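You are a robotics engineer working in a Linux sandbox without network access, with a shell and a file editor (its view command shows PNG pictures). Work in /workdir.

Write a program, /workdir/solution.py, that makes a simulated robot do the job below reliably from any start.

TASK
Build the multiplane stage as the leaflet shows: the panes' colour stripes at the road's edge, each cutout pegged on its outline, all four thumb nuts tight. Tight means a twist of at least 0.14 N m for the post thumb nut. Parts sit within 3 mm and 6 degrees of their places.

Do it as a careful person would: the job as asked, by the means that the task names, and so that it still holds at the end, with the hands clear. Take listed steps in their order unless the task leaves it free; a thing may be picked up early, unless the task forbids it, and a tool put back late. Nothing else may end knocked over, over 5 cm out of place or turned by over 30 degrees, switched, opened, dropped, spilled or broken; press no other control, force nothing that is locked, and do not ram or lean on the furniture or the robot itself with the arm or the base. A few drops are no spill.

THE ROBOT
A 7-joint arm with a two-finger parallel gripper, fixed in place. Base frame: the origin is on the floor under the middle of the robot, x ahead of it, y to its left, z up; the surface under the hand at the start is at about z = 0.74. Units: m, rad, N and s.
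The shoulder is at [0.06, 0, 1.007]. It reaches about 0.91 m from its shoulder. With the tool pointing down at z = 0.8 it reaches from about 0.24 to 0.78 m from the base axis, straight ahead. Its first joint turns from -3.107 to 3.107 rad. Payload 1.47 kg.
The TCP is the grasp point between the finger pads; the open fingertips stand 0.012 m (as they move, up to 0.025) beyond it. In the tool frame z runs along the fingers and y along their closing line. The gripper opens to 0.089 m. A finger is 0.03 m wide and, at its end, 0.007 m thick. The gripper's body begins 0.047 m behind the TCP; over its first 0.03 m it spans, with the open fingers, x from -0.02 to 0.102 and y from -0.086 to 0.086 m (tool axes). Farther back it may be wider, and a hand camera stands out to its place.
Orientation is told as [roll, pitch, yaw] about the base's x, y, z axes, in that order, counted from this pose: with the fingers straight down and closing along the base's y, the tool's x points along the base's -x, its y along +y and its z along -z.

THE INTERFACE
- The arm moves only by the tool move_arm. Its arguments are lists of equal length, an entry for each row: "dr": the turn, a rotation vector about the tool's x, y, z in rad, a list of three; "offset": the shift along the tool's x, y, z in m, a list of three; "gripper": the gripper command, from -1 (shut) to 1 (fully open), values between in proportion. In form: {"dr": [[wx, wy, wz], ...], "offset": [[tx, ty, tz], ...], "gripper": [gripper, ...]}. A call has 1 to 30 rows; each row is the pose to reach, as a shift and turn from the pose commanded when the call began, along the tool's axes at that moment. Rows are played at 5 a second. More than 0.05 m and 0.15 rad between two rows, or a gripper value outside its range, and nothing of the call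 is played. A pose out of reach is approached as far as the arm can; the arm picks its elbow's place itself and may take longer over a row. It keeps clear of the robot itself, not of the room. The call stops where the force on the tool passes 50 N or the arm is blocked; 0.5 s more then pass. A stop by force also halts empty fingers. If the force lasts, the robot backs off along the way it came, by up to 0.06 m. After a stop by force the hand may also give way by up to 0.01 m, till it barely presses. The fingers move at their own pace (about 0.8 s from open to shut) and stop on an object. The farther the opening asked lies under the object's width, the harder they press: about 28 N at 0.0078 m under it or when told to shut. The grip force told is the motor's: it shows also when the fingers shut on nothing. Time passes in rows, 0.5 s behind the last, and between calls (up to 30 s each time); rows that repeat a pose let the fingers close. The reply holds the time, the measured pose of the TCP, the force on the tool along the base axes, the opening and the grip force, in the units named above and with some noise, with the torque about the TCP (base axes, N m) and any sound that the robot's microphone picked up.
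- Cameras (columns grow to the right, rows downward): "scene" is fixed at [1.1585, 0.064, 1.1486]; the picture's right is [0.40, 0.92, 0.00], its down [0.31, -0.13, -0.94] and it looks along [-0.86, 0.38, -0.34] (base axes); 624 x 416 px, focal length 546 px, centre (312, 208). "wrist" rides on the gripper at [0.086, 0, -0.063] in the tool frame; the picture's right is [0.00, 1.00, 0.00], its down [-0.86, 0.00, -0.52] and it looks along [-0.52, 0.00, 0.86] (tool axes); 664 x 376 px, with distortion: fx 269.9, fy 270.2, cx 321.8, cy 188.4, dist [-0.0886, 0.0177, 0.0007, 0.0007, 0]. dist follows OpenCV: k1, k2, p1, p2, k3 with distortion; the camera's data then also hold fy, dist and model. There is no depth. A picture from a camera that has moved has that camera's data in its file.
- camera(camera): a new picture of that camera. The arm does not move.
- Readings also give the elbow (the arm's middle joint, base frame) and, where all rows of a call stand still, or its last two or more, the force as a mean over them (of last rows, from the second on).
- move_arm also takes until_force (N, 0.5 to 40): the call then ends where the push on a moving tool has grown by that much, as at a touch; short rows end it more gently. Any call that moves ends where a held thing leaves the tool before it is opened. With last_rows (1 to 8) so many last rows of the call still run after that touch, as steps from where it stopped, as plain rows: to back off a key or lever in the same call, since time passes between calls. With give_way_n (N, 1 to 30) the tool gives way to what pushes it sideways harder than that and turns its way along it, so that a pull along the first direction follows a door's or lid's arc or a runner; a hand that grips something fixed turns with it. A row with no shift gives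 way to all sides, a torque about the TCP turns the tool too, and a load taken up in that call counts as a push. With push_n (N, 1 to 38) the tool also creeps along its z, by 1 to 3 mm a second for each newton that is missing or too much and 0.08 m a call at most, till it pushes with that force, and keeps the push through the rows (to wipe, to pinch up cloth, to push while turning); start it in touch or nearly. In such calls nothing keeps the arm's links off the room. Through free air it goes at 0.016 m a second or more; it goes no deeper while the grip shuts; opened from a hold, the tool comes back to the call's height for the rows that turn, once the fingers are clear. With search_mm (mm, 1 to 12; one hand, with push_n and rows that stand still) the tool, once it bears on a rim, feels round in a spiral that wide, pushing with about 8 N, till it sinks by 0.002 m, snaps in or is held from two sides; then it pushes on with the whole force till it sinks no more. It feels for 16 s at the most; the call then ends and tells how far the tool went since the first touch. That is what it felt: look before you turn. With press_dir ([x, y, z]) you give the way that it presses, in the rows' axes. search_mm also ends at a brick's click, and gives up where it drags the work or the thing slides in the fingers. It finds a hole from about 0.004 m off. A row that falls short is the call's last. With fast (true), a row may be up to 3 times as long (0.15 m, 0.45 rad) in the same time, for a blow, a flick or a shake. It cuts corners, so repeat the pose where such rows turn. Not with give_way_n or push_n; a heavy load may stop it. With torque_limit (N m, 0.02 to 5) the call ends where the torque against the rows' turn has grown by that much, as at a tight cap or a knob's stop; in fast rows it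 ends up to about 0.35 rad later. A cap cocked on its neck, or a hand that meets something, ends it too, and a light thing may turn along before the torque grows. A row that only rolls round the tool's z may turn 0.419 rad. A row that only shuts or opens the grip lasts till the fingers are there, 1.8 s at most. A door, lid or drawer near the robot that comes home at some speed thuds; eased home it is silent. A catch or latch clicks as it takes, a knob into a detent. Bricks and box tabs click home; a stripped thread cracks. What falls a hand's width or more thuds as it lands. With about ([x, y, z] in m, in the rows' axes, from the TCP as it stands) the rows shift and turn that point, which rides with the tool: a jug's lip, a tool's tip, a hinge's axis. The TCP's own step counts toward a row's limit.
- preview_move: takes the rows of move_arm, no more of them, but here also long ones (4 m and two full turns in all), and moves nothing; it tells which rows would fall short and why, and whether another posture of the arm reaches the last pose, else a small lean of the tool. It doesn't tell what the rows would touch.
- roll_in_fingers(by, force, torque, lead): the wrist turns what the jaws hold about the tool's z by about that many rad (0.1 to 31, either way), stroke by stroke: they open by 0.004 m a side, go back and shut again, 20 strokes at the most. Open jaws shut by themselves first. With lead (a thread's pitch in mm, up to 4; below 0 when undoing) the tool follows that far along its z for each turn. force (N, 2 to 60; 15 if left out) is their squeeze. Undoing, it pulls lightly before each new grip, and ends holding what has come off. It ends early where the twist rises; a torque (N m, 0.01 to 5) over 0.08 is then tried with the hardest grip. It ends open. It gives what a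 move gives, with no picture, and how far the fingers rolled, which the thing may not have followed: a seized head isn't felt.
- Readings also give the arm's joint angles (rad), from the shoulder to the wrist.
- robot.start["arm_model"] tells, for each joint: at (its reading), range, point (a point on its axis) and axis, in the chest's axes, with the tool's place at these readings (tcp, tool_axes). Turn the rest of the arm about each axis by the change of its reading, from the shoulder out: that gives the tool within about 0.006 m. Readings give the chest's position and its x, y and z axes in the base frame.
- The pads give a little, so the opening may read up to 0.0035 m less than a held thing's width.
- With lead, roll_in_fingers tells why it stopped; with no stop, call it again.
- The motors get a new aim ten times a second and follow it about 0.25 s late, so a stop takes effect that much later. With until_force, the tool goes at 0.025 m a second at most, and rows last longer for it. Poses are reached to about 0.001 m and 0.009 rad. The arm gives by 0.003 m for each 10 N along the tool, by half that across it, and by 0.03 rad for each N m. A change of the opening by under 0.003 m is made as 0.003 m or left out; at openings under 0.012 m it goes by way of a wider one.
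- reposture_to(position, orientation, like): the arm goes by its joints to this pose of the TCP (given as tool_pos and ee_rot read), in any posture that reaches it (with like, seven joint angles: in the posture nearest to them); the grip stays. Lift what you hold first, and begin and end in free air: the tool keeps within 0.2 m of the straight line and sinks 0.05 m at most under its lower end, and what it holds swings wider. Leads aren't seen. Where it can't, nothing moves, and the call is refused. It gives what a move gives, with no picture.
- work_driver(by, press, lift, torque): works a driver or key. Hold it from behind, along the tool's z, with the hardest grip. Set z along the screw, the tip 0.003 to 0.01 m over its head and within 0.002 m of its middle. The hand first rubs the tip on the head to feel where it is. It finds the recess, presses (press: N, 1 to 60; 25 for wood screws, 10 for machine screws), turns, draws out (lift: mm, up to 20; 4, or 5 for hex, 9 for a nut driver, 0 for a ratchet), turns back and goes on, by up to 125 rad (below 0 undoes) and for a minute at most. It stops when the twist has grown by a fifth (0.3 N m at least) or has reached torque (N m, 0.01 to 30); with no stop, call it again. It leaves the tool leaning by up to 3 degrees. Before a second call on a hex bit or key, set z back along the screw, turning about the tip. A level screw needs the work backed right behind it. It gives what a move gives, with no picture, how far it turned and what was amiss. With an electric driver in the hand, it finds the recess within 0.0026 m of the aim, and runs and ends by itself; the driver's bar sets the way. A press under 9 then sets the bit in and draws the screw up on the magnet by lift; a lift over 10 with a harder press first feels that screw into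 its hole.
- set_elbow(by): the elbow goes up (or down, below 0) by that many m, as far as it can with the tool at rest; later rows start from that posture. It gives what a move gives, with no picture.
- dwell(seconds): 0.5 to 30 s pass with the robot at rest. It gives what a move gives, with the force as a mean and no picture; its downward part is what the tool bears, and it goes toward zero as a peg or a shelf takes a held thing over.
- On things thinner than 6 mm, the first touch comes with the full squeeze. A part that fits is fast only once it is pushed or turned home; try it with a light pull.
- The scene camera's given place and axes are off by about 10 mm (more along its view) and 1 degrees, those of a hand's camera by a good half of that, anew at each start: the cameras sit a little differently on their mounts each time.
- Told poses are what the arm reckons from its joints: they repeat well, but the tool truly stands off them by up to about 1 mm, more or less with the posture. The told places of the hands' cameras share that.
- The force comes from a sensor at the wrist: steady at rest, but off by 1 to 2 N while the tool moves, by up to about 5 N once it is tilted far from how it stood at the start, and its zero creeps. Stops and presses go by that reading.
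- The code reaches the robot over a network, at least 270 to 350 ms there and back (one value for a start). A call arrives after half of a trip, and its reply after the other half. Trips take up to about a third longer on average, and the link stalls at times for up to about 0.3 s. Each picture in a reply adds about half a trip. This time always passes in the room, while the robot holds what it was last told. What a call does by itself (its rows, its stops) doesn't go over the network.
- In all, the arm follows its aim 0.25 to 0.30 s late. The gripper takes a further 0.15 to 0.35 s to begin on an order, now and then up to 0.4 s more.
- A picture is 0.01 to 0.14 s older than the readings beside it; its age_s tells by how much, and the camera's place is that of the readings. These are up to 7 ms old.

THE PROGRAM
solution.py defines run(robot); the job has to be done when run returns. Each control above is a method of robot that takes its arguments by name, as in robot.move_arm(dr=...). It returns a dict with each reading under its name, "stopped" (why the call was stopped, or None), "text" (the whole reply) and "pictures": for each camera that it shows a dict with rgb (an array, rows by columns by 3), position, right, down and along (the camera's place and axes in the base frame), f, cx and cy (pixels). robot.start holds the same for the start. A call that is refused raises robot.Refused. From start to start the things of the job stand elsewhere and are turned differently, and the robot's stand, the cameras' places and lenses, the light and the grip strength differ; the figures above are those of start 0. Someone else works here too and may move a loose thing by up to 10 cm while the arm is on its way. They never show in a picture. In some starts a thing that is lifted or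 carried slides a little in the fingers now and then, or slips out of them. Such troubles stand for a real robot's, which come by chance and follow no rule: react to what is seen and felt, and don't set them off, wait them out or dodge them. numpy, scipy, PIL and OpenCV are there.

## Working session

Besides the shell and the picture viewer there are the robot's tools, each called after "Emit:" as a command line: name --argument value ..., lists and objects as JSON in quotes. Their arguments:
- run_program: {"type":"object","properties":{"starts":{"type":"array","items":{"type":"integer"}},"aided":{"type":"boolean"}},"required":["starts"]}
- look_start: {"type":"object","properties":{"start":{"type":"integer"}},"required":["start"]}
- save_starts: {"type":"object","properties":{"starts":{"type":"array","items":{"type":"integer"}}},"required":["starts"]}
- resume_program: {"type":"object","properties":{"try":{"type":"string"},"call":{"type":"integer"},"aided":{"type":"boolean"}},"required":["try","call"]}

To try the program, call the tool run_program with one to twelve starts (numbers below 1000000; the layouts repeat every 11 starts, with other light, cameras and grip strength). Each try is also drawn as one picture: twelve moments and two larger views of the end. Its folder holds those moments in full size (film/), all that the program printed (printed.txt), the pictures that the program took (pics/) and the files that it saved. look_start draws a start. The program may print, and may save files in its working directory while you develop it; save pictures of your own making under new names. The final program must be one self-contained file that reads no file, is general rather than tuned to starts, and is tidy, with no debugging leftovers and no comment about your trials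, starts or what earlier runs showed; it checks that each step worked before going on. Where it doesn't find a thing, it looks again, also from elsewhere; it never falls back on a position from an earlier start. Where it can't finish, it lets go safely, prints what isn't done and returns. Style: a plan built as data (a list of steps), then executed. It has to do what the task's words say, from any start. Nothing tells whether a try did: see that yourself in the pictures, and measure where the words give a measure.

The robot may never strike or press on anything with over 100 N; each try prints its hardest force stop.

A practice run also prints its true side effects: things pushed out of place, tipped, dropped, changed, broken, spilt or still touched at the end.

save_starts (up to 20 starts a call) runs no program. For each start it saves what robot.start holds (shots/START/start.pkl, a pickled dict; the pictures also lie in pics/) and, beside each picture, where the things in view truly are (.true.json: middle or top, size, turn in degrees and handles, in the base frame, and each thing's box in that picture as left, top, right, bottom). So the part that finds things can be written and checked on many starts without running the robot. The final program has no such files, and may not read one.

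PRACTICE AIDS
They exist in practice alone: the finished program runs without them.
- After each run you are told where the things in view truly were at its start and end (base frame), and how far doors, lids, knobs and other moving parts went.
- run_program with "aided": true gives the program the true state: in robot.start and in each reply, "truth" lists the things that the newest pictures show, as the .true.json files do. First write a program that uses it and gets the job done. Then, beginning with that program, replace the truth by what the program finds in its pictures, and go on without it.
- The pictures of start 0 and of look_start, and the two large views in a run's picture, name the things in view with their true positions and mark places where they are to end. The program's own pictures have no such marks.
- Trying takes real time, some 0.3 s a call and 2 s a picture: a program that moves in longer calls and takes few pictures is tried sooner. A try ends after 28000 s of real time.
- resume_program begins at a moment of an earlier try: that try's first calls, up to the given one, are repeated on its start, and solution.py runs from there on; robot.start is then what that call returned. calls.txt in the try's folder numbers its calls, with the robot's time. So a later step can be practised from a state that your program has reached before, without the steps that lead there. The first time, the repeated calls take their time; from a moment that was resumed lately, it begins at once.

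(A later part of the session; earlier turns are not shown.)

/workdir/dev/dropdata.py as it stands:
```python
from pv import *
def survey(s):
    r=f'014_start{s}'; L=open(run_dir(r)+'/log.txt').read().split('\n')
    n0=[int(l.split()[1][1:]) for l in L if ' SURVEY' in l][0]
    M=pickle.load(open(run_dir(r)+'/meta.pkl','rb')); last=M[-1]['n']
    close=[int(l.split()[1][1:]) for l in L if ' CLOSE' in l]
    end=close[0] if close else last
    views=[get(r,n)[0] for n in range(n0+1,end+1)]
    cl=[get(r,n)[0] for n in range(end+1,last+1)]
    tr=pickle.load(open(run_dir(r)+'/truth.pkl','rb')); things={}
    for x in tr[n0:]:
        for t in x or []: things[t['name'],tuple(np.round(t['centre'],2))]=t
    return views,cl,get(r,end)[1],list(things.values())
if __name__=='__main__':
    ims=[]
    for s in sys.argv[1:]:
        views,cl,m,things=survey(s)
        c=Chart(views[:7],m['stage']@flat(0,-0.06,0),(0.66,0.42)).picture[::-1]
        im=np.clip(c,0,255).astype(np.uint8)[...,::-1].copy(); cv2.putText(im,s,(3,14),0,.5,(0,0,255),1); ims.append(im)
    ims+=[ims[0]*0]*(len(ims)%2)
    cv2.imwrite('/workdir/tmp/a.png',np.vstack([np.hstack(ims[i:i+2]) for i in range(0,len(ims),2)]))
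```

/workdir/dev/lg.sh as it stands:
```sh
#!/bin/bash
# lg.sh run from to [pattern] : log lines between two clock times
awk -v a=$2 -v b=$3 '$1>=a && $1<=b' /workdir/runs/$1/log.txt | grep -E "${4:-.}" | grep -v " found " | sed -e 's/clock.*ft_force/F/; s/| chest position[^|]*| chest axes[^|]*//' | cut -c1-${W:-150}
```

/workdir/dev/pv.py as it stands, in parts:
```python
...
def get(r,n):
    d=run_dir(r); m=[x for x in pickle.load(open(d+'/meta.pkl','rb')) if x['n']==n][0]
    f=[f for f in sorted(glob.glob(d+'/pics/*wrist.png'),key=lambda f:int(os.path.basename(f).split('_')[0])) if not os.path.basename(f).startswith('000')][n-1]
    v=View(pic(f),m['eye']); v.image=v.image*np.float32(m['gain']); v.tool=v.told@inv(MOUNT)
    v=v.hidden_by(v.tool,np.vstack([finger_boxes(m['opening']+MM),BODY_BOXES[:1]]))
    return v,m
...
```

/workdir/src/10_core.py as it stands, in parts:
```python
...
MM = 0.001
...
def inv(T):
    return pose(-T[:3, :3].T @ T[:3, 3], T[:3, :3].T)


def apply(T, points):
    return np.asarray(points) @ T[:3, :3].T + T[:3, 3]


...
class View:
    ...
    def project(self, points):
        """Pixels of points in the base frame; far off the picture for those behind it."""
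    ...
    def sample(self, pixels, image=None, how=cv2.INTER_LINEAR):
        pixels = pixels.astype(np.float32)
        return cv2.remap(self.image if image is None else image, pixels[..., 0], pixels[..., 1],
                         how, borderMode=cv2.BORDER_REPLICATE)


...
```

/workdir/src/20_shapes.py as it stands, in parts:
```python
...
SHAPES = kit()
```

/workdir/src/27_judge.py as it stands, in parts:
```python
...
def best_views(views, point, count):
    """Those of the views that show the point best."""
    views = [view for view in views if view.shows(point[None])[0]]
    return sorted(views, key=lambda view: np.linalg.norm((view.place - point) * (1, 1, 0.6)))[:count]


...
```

View /workdir/tmp/a.png

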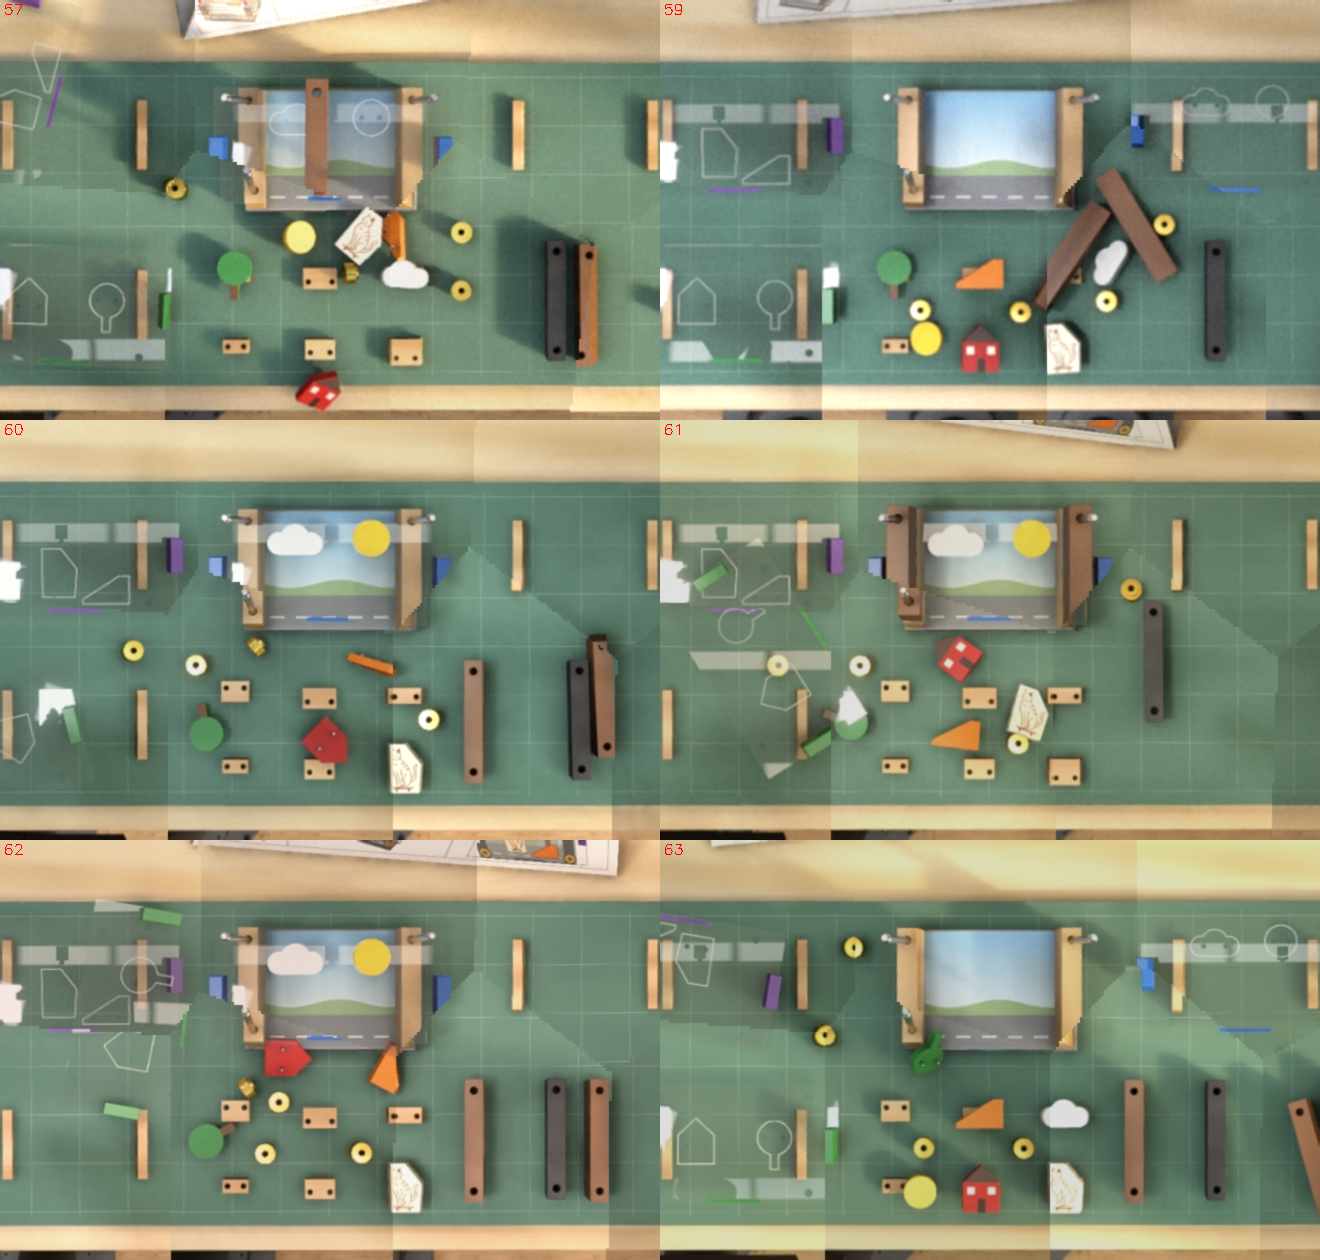

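```bash
cd /workdir/dev; cat > t_zoom.py <<'E'
from dropdata import *
def crop(v,p,size=0.075,out=220):
    c=v.project(p[None])[0]; r=size/2/np.linalg.norm(p-v.place)*270
    M=np.array([[2*r/out,0,c[0]-r],[0,2*r/out,c[1]-r]])
    return np.clip(cv2.warpAffine(v.image,M,(out,out),flags=cv2.INTER_CUBIC|cv2.WARP_INVERSE_MAP),0,255).astype(np.uint8)[...,::-1].copy()
def put(ims,per=6):
    ims=ims+[ims[0]*0]*(-len(ims)%per); cv2.imwrite('/workdir/tmp/a.png',np.vstack([np.hstack(ims[i:i+per]) for i in range(0,len(ims),per)]))
if __name__=='__main__':
    ims=[]
    for s,p,n,size in [(56,(20,-263,-11),2,.06),(57,(67,-85,4),2,.075),(63,(-60,-66,13),2,.075),(57,(22,-122,0),2,.045),(58,(-55,105,-7),1,.07),(60,(1,-174,1),1,.075),(60,(-63,-78,0),1,.045),(62,(-72,-98,0),1,.045),(65,(76,-165,3),1,.075),(62,(461,-120,-8),1,.15),(59,(79,-108,6),2,.14),(63,(-166,-45,-3),2,.045)]:
        v,c,m,th=survey(s); P=apply(m['stage'],np.array(p)*MM)
        for w in best_views(v+c,P,n): ims.append(crop(w,P,size))
    put(ims)
E
python t_zoom.py
```

```text
(no output)
```

View /workdir/tmp/a.png

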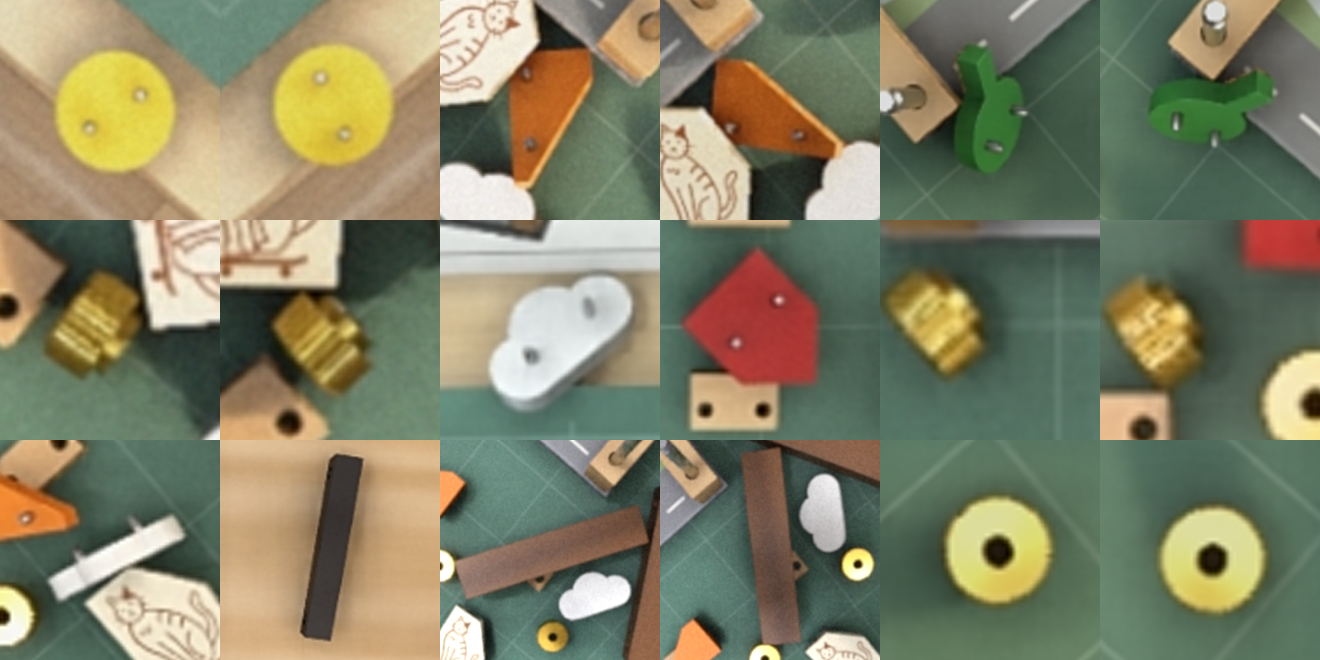

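```bash
cd /workdir/dev; python - <<'E'
from t_zoom import *
ims=[]
for s in (56,57,58,59,60,61,62,63,64,65):
    v,c,m,th=survey(s)
    print(s,*['(%d,%d,%d t%d)'%(*apply(inv(m['stage']),np.array(t['centre']))*1000,t['tilt']) for t in th if 'nut' in t['name']], len(th))
print([t for t in th if 'nut' in t['name']][0]); print(sorted({t['name'] for t in th}))
for s,p in [(57,(-155,-38,0)),(63,(-165,-45,0)),(63,(-137,43,0)),(59,(175,-73,0)),(61,(141,-19,0)),(61,(-130,-95,0))]:
    v,c,m,th=survey(s); P=apply(m['stage'],np.array(p)*MM)
    for w in best_views(v+c,P,2): ims.append(crop(w,P,.045))
put(ims)
E
```

```text
56 (-170,-81,-3 t0) 16
57 (-155,-39,-4 t0) 16
58 (-109,-40,-4 t0) 16
59 (29,-162,-3 t0) 16
60 (-196,-80,-4 t0) 16
61 (-128,-94,-4 t0) 16
62 (-64,-164,-2 t0) 16
63 (-166,-45,-3 t0) 16
64 (153,-81,-3 t0) 16
65 (33,-157,-3 t0) 16
{'name': 'post thumb nut', 'centre': [0.383, 0.362, 0.755], 'size': [0.021, 0.021, 0.013], 'yaw': -29.0, 'tilt': 0, 'foot_top_z': [0.749, 0.762]}
['cloud cutout', 'house cutout', 'low riser', 'medium riser', 'pane with blue grips', 'pane with green grips', 'pane with purple grips', 'post thumb nut', 'ramp cutout', 'skating cat cutout', 'sun cutout', 'tall riser', 'tree cutout']
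```

View /workdir/tmp/a.png

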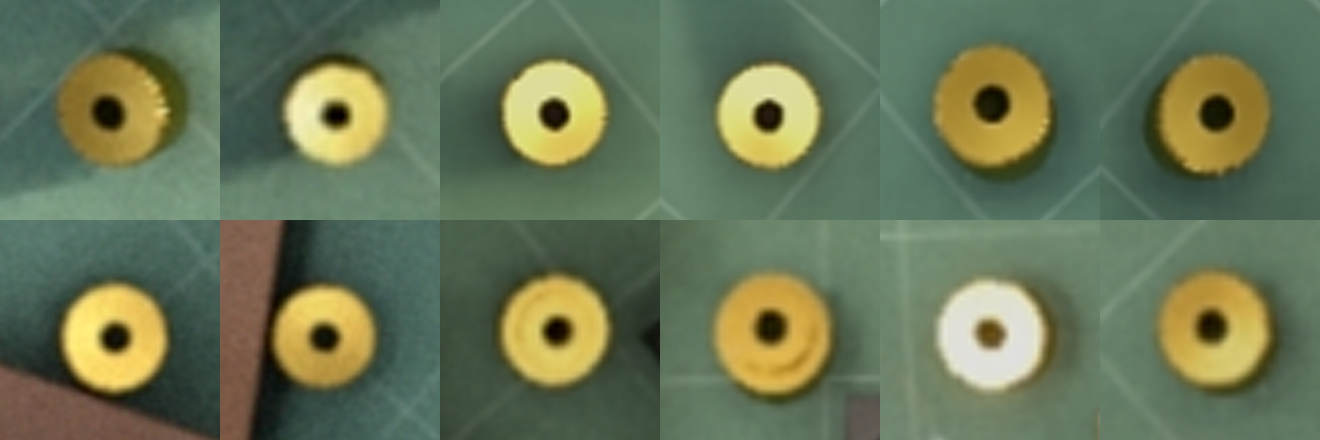

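```bash
cd /workdir; W=140 dev/lg.sh 014_start57 440 570; grep "found sun" runs/014_start57/log.txt | head -3; echo; W=140 dev/lg.sh 014_start56 335 366; W=140 dev/lg.sh 014_start56 434 437;  echo; W=140 dev/lg.sh 014_start58 40 59;echo; W=140 dev/lg.sh 014_start62 440 464; echo;  W=140 dev/lg.sh 014_start60 170 184
```

```text
 442 p65 refit sun 0.771 0.95 [0.9 0.3 0.1 -1.0 -0.4 0.1] tilt 37.9
 445 p66 refit sun 0.86 0.954 [0.2 -0.0 0.4 -0.4 -1.2 -0.6] tilt 37.8
 451 p66 gripped 0.0318 0.032 [-0.7 0.0 -0.5 2.2 -2.4 4.0]
 454 p67 hold 0.582 [-0.1 -0.1 0.3 0.2 4.3 0.0] slid 0.755 [0.7 -0.2 2.0 0.2 -257.7 0.8]
 454 p67 PUT DOWN <-32.5 -92.6 3.2 y29.8 t21.0>
 470 p67 lower False -0.219 [0.4 -0.3 -0.5] [0.07, 0.05, 0.02]
 472 p67 lower True 6.98 [0.9 -0.3 0.3] [0.03, 0.06, 0.05]
 474 p67 lower True 6.98 [0.8 -0.4 0.2] [0.02, 0.05, 0.06]
 474 p67 put down at 1.85
 483 p69 refit first 0.417
 483 p69 refit sun 0.643 0.951 [2.4 5.4 -0.5 771.0 -342.3 2516.4] tilt 22
 483 p69 STEP sun(36,32) 2.42
 483 p69 TAKE sun <-29.7 -87.6 4.5 y-94.7 t22.0> g0,0/90 f0 l0 d4
 488 p70 refit first 0.114
 488 p70 refit sun 0.114 0.954 [0.5 0.7 -0.3 0.7 -0.6 1.5] tilt 21.9
 488 p70 TROUBLE the sun isn't where it was
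 493 p70 straightened [1.431, 0.464, -0.733, 1.618, 0.661, 1.002, -1.1] [0.684, 0.347, 0.182, 1.593, 0.201, 0.951, -0.815] None
 511 p77 relocate [np.float64(0.74), np.float64(0.75), np.float64(0.28), np.float64(0.19)] [-0.1 -0.1 -0.2 -0.4 0.2 -0.5]
 549 p85 missing []
 565 p87 seated? sun 0.000715 0.93 [0.5 0.4 0.1 -0.0 -0.0 -0.0]
 565 p87 STEP sun(36,32) 12
 565 p87 TROUBLE there's no way to grip the sun
  39 p13 found sun 0.722 <-140.8 -253.2 -4.1 y56.6 t38.2>
  91 p22 found sun 0.742 <-141.2 -253.5 -3.8 y-139.9 t37.9>
 549 p85 found sun 0.382 <489.5 141.0 47.8 y-143.3 t30.6>

 336 p43 refit tall riser 0.776 0.885 [1.2 0.7 -0.1 -2.6 -4.2 -2.0] tilt 0.282
 336 p43 STEP tall riser(-74,0) 0.0778
 336 p43 TAKE tall riser <0.4 -83.4 20.2 y89.8 t0.0> g0,0/0 f1 l0 d13
 339 p44 refit tall riser 0.801 0.893 [-0.1 0.2 0.0 -3.9 -5.7 0.3] tilt 0.395
 341 p45 refit tall riser 0.779 0.906 [0.1 0.1 -0.1 -4.3 -2.9 0.7] tilt 0.296
 347 p45 gripped 0.018 0.018 [0.4 -0.2 -0.1 -3.3 -1.9 -6.8]
 350 p46 hold 0.685 [-0.2 0.4 0.6 -0.2 7.7 4.4] slid 0.716 [-0.6 0.4 1.2 0.1 1.5 4.8]
 350 p46 INSERT tall riser(-74,0) 0.013
 356 p47 hold 0.663 [-0.2 -0.0 0.2 0.1 -2.3 2.1] slid 0.692 [-0.9 -0.0 1.0 3.3 -10.8 1.9]
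 356 p47 stage 0.791 255 [-0.2 -0.2 0.0 0.0 -0.0 -0.7]
 359 p47 settled 0.366
 362 p47 lower False 0.465 [0.0 0.0 -0.5] [0.0, -0.03, 0.01]
 362 p47 entered -7.08
 365 p47 lower True 31.3 [0.1 -0.2 -0.3] [0.03, 0.01, 0.02]
 365 p47 TROUBLE the tall riser slipped out of the fingers
 434 p59 DROPPED thumb nut 0 3 <-168.6 -79.4 131.5 y-0.2 t0.3>
 434 p59 TAKE low riser <345.2 -149.5 7.5 y0.1 t0.0> g0,0/0 f0 l0 d13
 437 p60 refit first 0.453
 437 p60 refit low riser 0.469 0.548 [-1.7 -0.9 -7.4 20.3 146.9 -12.1] tilt 8.5
 437 p60 TROUBLE the low riser lies otherwise than it seemed
 437 p60 TAKE sun <-99.6 -223.1 3.4 y9.9 t22.3> g0,0/165 f1 l10 d6

  48 p13 calibrate 0.836 <351.1 569.5 759.1 y-0.0 t0.0> [-1.8 3.6 9.0 -0.7 6.5 -4.0]
  48 p13 missing []
  48 p13 TAKE low riser <225.0 -150.1 7.5 y0.0 t0.0> g0,0/0 f0 l0 d9 gap7
  59 p14 refit first 0.539
  59 p14 refit low riser 0.608 0.776 [-0.2 -1.1 -5.2 -68.2 129.3 -7.3] tilt 8.37
  59 p14 TROUBLE the low riser lies otherwise than it seemed
  59 p14 TAKE medium riser <265.0 -150.1 13.5 y0.0 t0.0> g0,0/0 f0 l0 d13 gap7

 445 p62 lower False -0.492 [0.5 0.0 0.0] [0.0, 0.08, 0.02]
 447 p62 lower True 4.91 [0.5 0.0 0.5] [0.0, 0.07, 0.02]
 448 p62 lower True 4.91 [0.4 -0.1 0.5] [0.0, 0.08, 0.02]
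 448 p62 put down at -0.0404
 457 p64 refit first 0.584
 457 p64 refit sun 0.876 0.913 [-3.2 8.7 -1.1 -472.6 -2.4 84.8] tilt 6.05
 457 p64 STEP sun(36,32) 0.151
 457 p64 TAKE sun <163.2 -46.7 3.4 y-84.8 t6.1> g0,0/90 f0 l0 d6
 461 p65 refit sun 0.614 0.642 [-0.3 0.3 0.0 -7.2 -3.9 1.0] tilt 6.44
 463 p66 refit first 0.494
 463 p66 refit sun 0.881 0.927 [-0.3 0.4 -0.2 -167.0 -235.2 -11.9] tilt 20.6
 463 p66 TROUBLE the sun lies otherwise than it seemed
 463 p66 STEP sun(36,32) 3.33
 463 p66 TAKE sun <162.5 -46.0 3.3 y-141.4 t20.6> g0,0/59 f0 l-10 d4

 174 p28 refit thumb nut 0.699 0.944 [-0.0 -1.0 -0.1 -1.7 1.0 0.1] tilt 0.115
 174 p28 TAKE thumb nut <-117.0 38.6 2.7 y0.1 t0.0> g0,0/90 f0 l0 d10
 180 p29 refit thumb nut 0.819 0.958 [0.0 -0.1 -0.0 -1.4 0.0 -0.5] tilt 0.0818
 183 p30 refit first 0.301
 183 p30 refit thumb nut 0.303 0.501 [-0.1 0.0 0.3 -26.5 1.9 -13.3] tilt 1.52
 183 p30 TROUBLE the thumb nut isn't where it was
```

```bash
cd /workdir/dev; python pv.py full 014_start60:29 014_start60:30 014_start57:70 014_start58:14; W=140 ./lg.sh 014_start60 184 215; grep "found thumb" ../runs/014_start60/log.txt | head -8
```

```text
 203 p33 straightened [1.766, -0.51, -0.827, 2.468, -0.25, 0.757, -0.457] [0.958, -0.372, -0.075, 2.405, 0.255, 0.848, -0.827] None
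 213 p37 relocate [np.float64(0.86), np.float64(0.86), np.float64(0.41), np.float64(0.41)] [-0.0 -0.1 0.0 -0.1 0.0 0.6]
 213 p37 missing []
  46 p13 found thumb nut 0.724 <120.9 -20.7 2.7 y0.2 t1.7>
  46 p13 found thumb nut 0.685 <116.9 38.8 2.7 y0.1 t0.7>
  46 p13 found thumb nut 0.726 <-111.0 -26.8 2.9 y-0.3 t1.8>
  46 p13 found thumb nut 0.686 <-117.0 38.6 2.7 y0.1 t1.8>
 213 p37 found thumb nut 0.679 <-196.8 -80.6 2.7 y-0.7 t1.5>
 213 p37 found thumb nut 0.699 <-129.1 -20.2 2.7 y-0.1 t2.5>
 213 p37 found thumb nut 0.723 <-64.9 -162.1 3.0 y-0.7 t1.7>
 213 p37 found thumb nut 0.677 <-131.2 -95.7 2.7 y0.0 t2.5>
```

View /workdir/tmp/a.png

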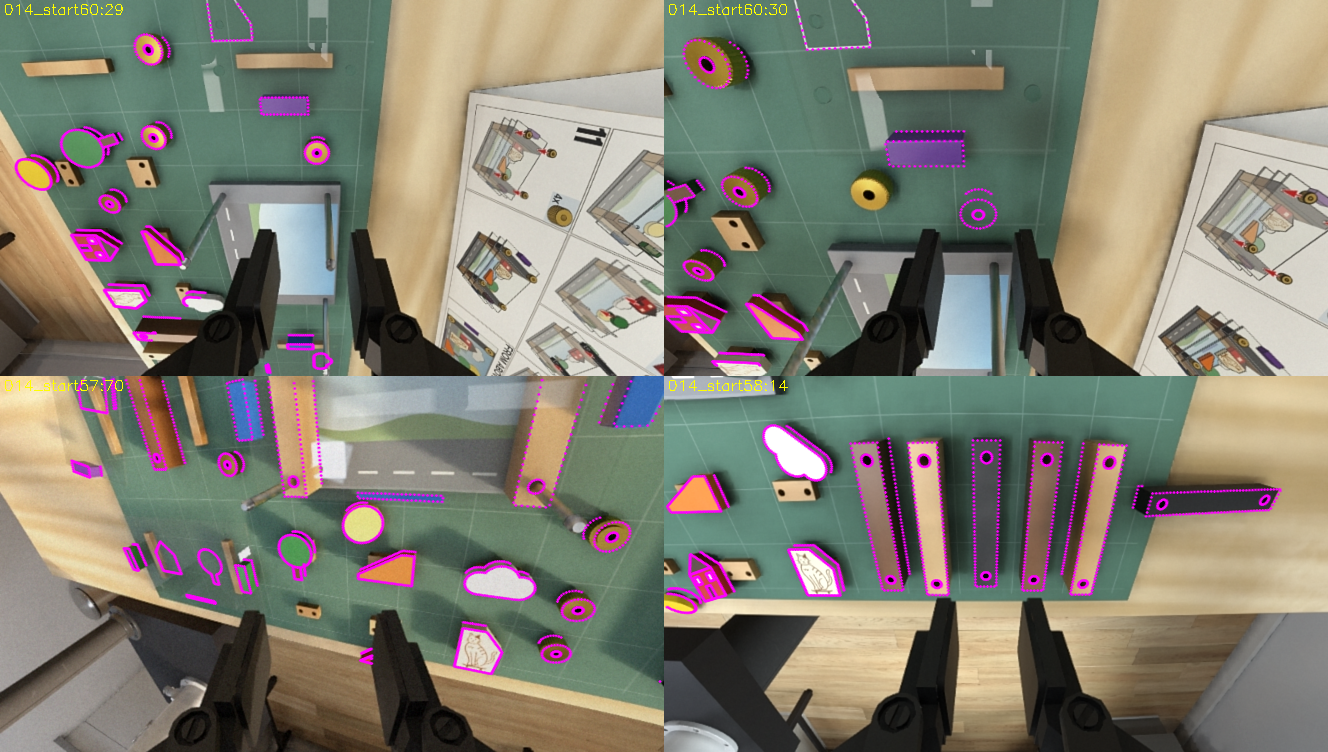

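```bash
cd /workdir; for s in 44 46; do grep -E " roll |nut on post|seated\? thumb" runs/013_start$s/log.txt | sed -e 's/clock.*opening/op/; s/| joint angles.*elbow[^|]*|//; s/| chest position[^|]*| chest axes[^|]*//; s/| grasp_force[^|]*//' | cut -c1-260; done | head -24; cd dev; python - <<'E'
from pv import *
for r,n,name in [('014_start57',70,'sun'),('014_start57',69,'sun')]:
    v,m=get(r,n); T=[T for a,T,s in m['parts'] if a==name][0]
    print(np.median(v.sample(v.project(apply(T,SHAPES[name].spots))[None])[0],axis=0))
E
```

```text
1092 p162 nut on post [-0.6 0.3 6.2 3.2 2.2 0.3]
1134 p162 roll [-0.3 -1.0 5.4 -7.6 -2.3 -2568.8] op: 0.032 | chest axes: [[1.0, 0.0, 0.0], [0.0, 1.0, 0.0], [0.0, 0.0, 1.0]] | fingers rolled: 12.008 | strokes: 5
1184 p163 roll [0.2 -1.3 4.1 -8.8 9.8 -2018.5] op: 0.032 | chest axes: [[1.0, 0.0, 0.0], [0.0, 1.0, 0.0], [0.0, 0.0, 1.0]] | fingers rolled: 12.008 | strokes: 5
1234 p164 roll [0.5 -1.4 2.5 14.7 16.5 -1447.0] op: 0.032 | chest axes: [[1.0, 0.0, 0.0], [0.0, 1.0, 0.0], [0.0, 0.0, 1.0]] | fingers rolled: 12.008 | strokes: 5
1259 p165 roll [-0.1 0.0 2.5 28.8 0.8 28.3] op: 0.0317 | chest axes: [[1.0, 0.0, 0.0], [0.0, 1.0, 0.0], [0.0, 0.0, 1.0]] | fingers rolled: 1.082 | strokes: 3 | stopped: the twist at the wrist rose to the torque asked for
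1264 p167 seated? thumb nut 0.672 0.804 [-0.5 -0.4 0.1 0.4 -0.0 -0.2]
1295 p171 nut on post [-0.6 0.3 5.5 4.8 -2.9 0.8]
1336 p171 roll [0.1 1.2 3.2 -8.4 3.5 -2584.3] op: 0.0317 | chest axes: [[1.0, 0.0, 0.0], [0.0, 1.0, 0.0], [0.0, 0.0, 1.0]] | fingers rolled: 12.008 | strokes: 5
1385 p172 roll [-0.8 -0.5 2.0 -8.1 12.8 -2017.1] op: 0.0295 | chest axes: [[1.0, 0.0, 0.0], [0.0, 1.0, 0.0], [0.0, 0.0, 1.0]] | fingers rolled: 12.008 | strokes: 5
1443 p173 roll [-0.6 -0.6 0.2 -4.1 26.2 -944.0] op: 0.0301 | chest axes: [[1.0, 0.0, 0.0], [0.0, 1.0, 0.0], [0.0, 0.0, 1.0]] | fingers rolled: 11.292 | strokes: 6 | stopped: it turns too hard, or the strokes slip, at about 0.19 N m
1448 p175 seated? thumb nut 0.625 0.819 [-0.1 0.1 0.1 -0.2 0.3 -0.0]
1475 p179 nut on post [-0.3 -0.3 4.2 3.0 -1.6 2.6]
1518 p179 roll [-0.4 0.2 2.3 8.2 7.2 -2580.6] op: 0.0295 | chest axes: [[1.0, 0.0, 0.0], [0.0, 1.0, 0.0], [0.0, 0.0, 1.0]] | fingers rolled: 12.008 | strokes: 5
1568 p180 roll [-0.4 -0.3 1.7 8.6 -5.2 -2014.3] op: 0.0295 | chest axes: [[1.0, 0.0, 0.0], [0.0, 1.0, 0.0], [0.0, 0.0, 1.0]] | fingers rolled: 12.008 | strokes: 5
1618 p181 roll [-0.7 -0.5 -0.2 12.7 -6.4 -1456.1] op: 0.0295 | chest axes: [[1.0, 0.0, 0.0], [0.0, 1.0, 0.0], [0.0, 0.0, 1.0]] | fingers rolled: 12.008 | strokes: 5
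1643 p182 roll [-0.3 -0.3 -0.5 7.3 -19.2 186.0] op: 0.0295 | chest axes: [[1.0, 0.0, 0.0], [0.0, 1.0, 0.0], [0.0, 0.0, 1.0]] | fingers rolled: 1.082 | strokes: 3 | stopped: the twist at the wrist rose to the torque asked for
1648 p184 seated? thumb nut 0.799 0.946 [-0.3 0.3 -0.0 0.2 -0.0 -0.4]
1803 p268 nut on post [0.1 -0.3 5.9 -0.5 1.5 -1.2]
1846 p268 roll [-0.0 -0.3 4.0 -12.1 2.3 -2577.4] op: 0.0295 | chest axes: [[1.0, 0.0, 0.0], [0.0, 1.0, 0.0], [0.0, 0.0, 1.0]] | fingers rolled: 12.008 | strokes: 5
1895 p269 roll [-0.1 -0.4 3.1 -16.2 9.0 -2011.9] op: 0.0295 | chest axes: [[1.0, 0.0, 0.0], [0.0, 1.0, 0.0], [0.0, 0.0, 1.0]] | fingers rolled: 12.008 | strokes: 5
1955 p270 roll [0.3 -0.5 0.3 -16.3 21.9 -1449.8] op: 0.03 | chest axes: [[1.0, 0.0, 0.0], [0.0, 1.0, 0.0], [0.0, 0.0, 1.0]] | fingers rolled: 12.008 | strokes: 6
1971 p271 roll [1.5 -0.7 0.2 -6.7 20.7 -1067.6] op: 0.0307 | chest axes: [[1.0, 0.0, 0.0], [0.0, 1.0, 0.0], [0.0, 0.0, 1.0]] | fingers rolled: 0.576 | strokes: 2 | stopped: the twist at the wrist rose to the torque asked for
1976 p273 seated? thumb nut 0.568 0.697 [0.2 -0.3 -0.0 -0.1 -0.0 0.3]
2083 p284 nut on post [0.5 -0.1 7.0 1.2 -2.6 -2.1]
[228.2988 222.9818 136.1788]
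[255.5599 245.9929 120.4404]
```

```bash
cd /workdir; ls; ls src dev; wc -l src/*
```

```text
dev
pics
runs
shots
solution.py
src
start0
tmp
dev:
ba.py
build.py
cal0.py
cal1.py
cal2.py
cal3.py
cam.py
common.py
data.py
devlog.py
dropdata.py
ed.py
exlib.py
lg.sh
pv.py
sheet.py
shp.py
t_base.py
t_mos.py
t_nut.py
t_pal.py
t_plan.py
t_show.py
t_sun.py
t_sur.py
t_zoom.py
up.py
x1.py
x2.py
x3.py
x4.py
x5.py

src:
10_core.py
20_shapes.py
22_plan.py
25_search.py
27_judge.py
30_arm.py
40_world.py
50_grips.py
60_scout.py
70_build.py
  292 src/10_core.py
  170 src/20_shapes.py
   37 src/22_plan.py
   99 src/25_search.py
   90 src/27_judge.py
  233 src/30_arm.py
  109 src/40_world.py
  180 src/50_grips.py
  193 src/60_scout.py
  335 src/70_build.py
 1738 total
```

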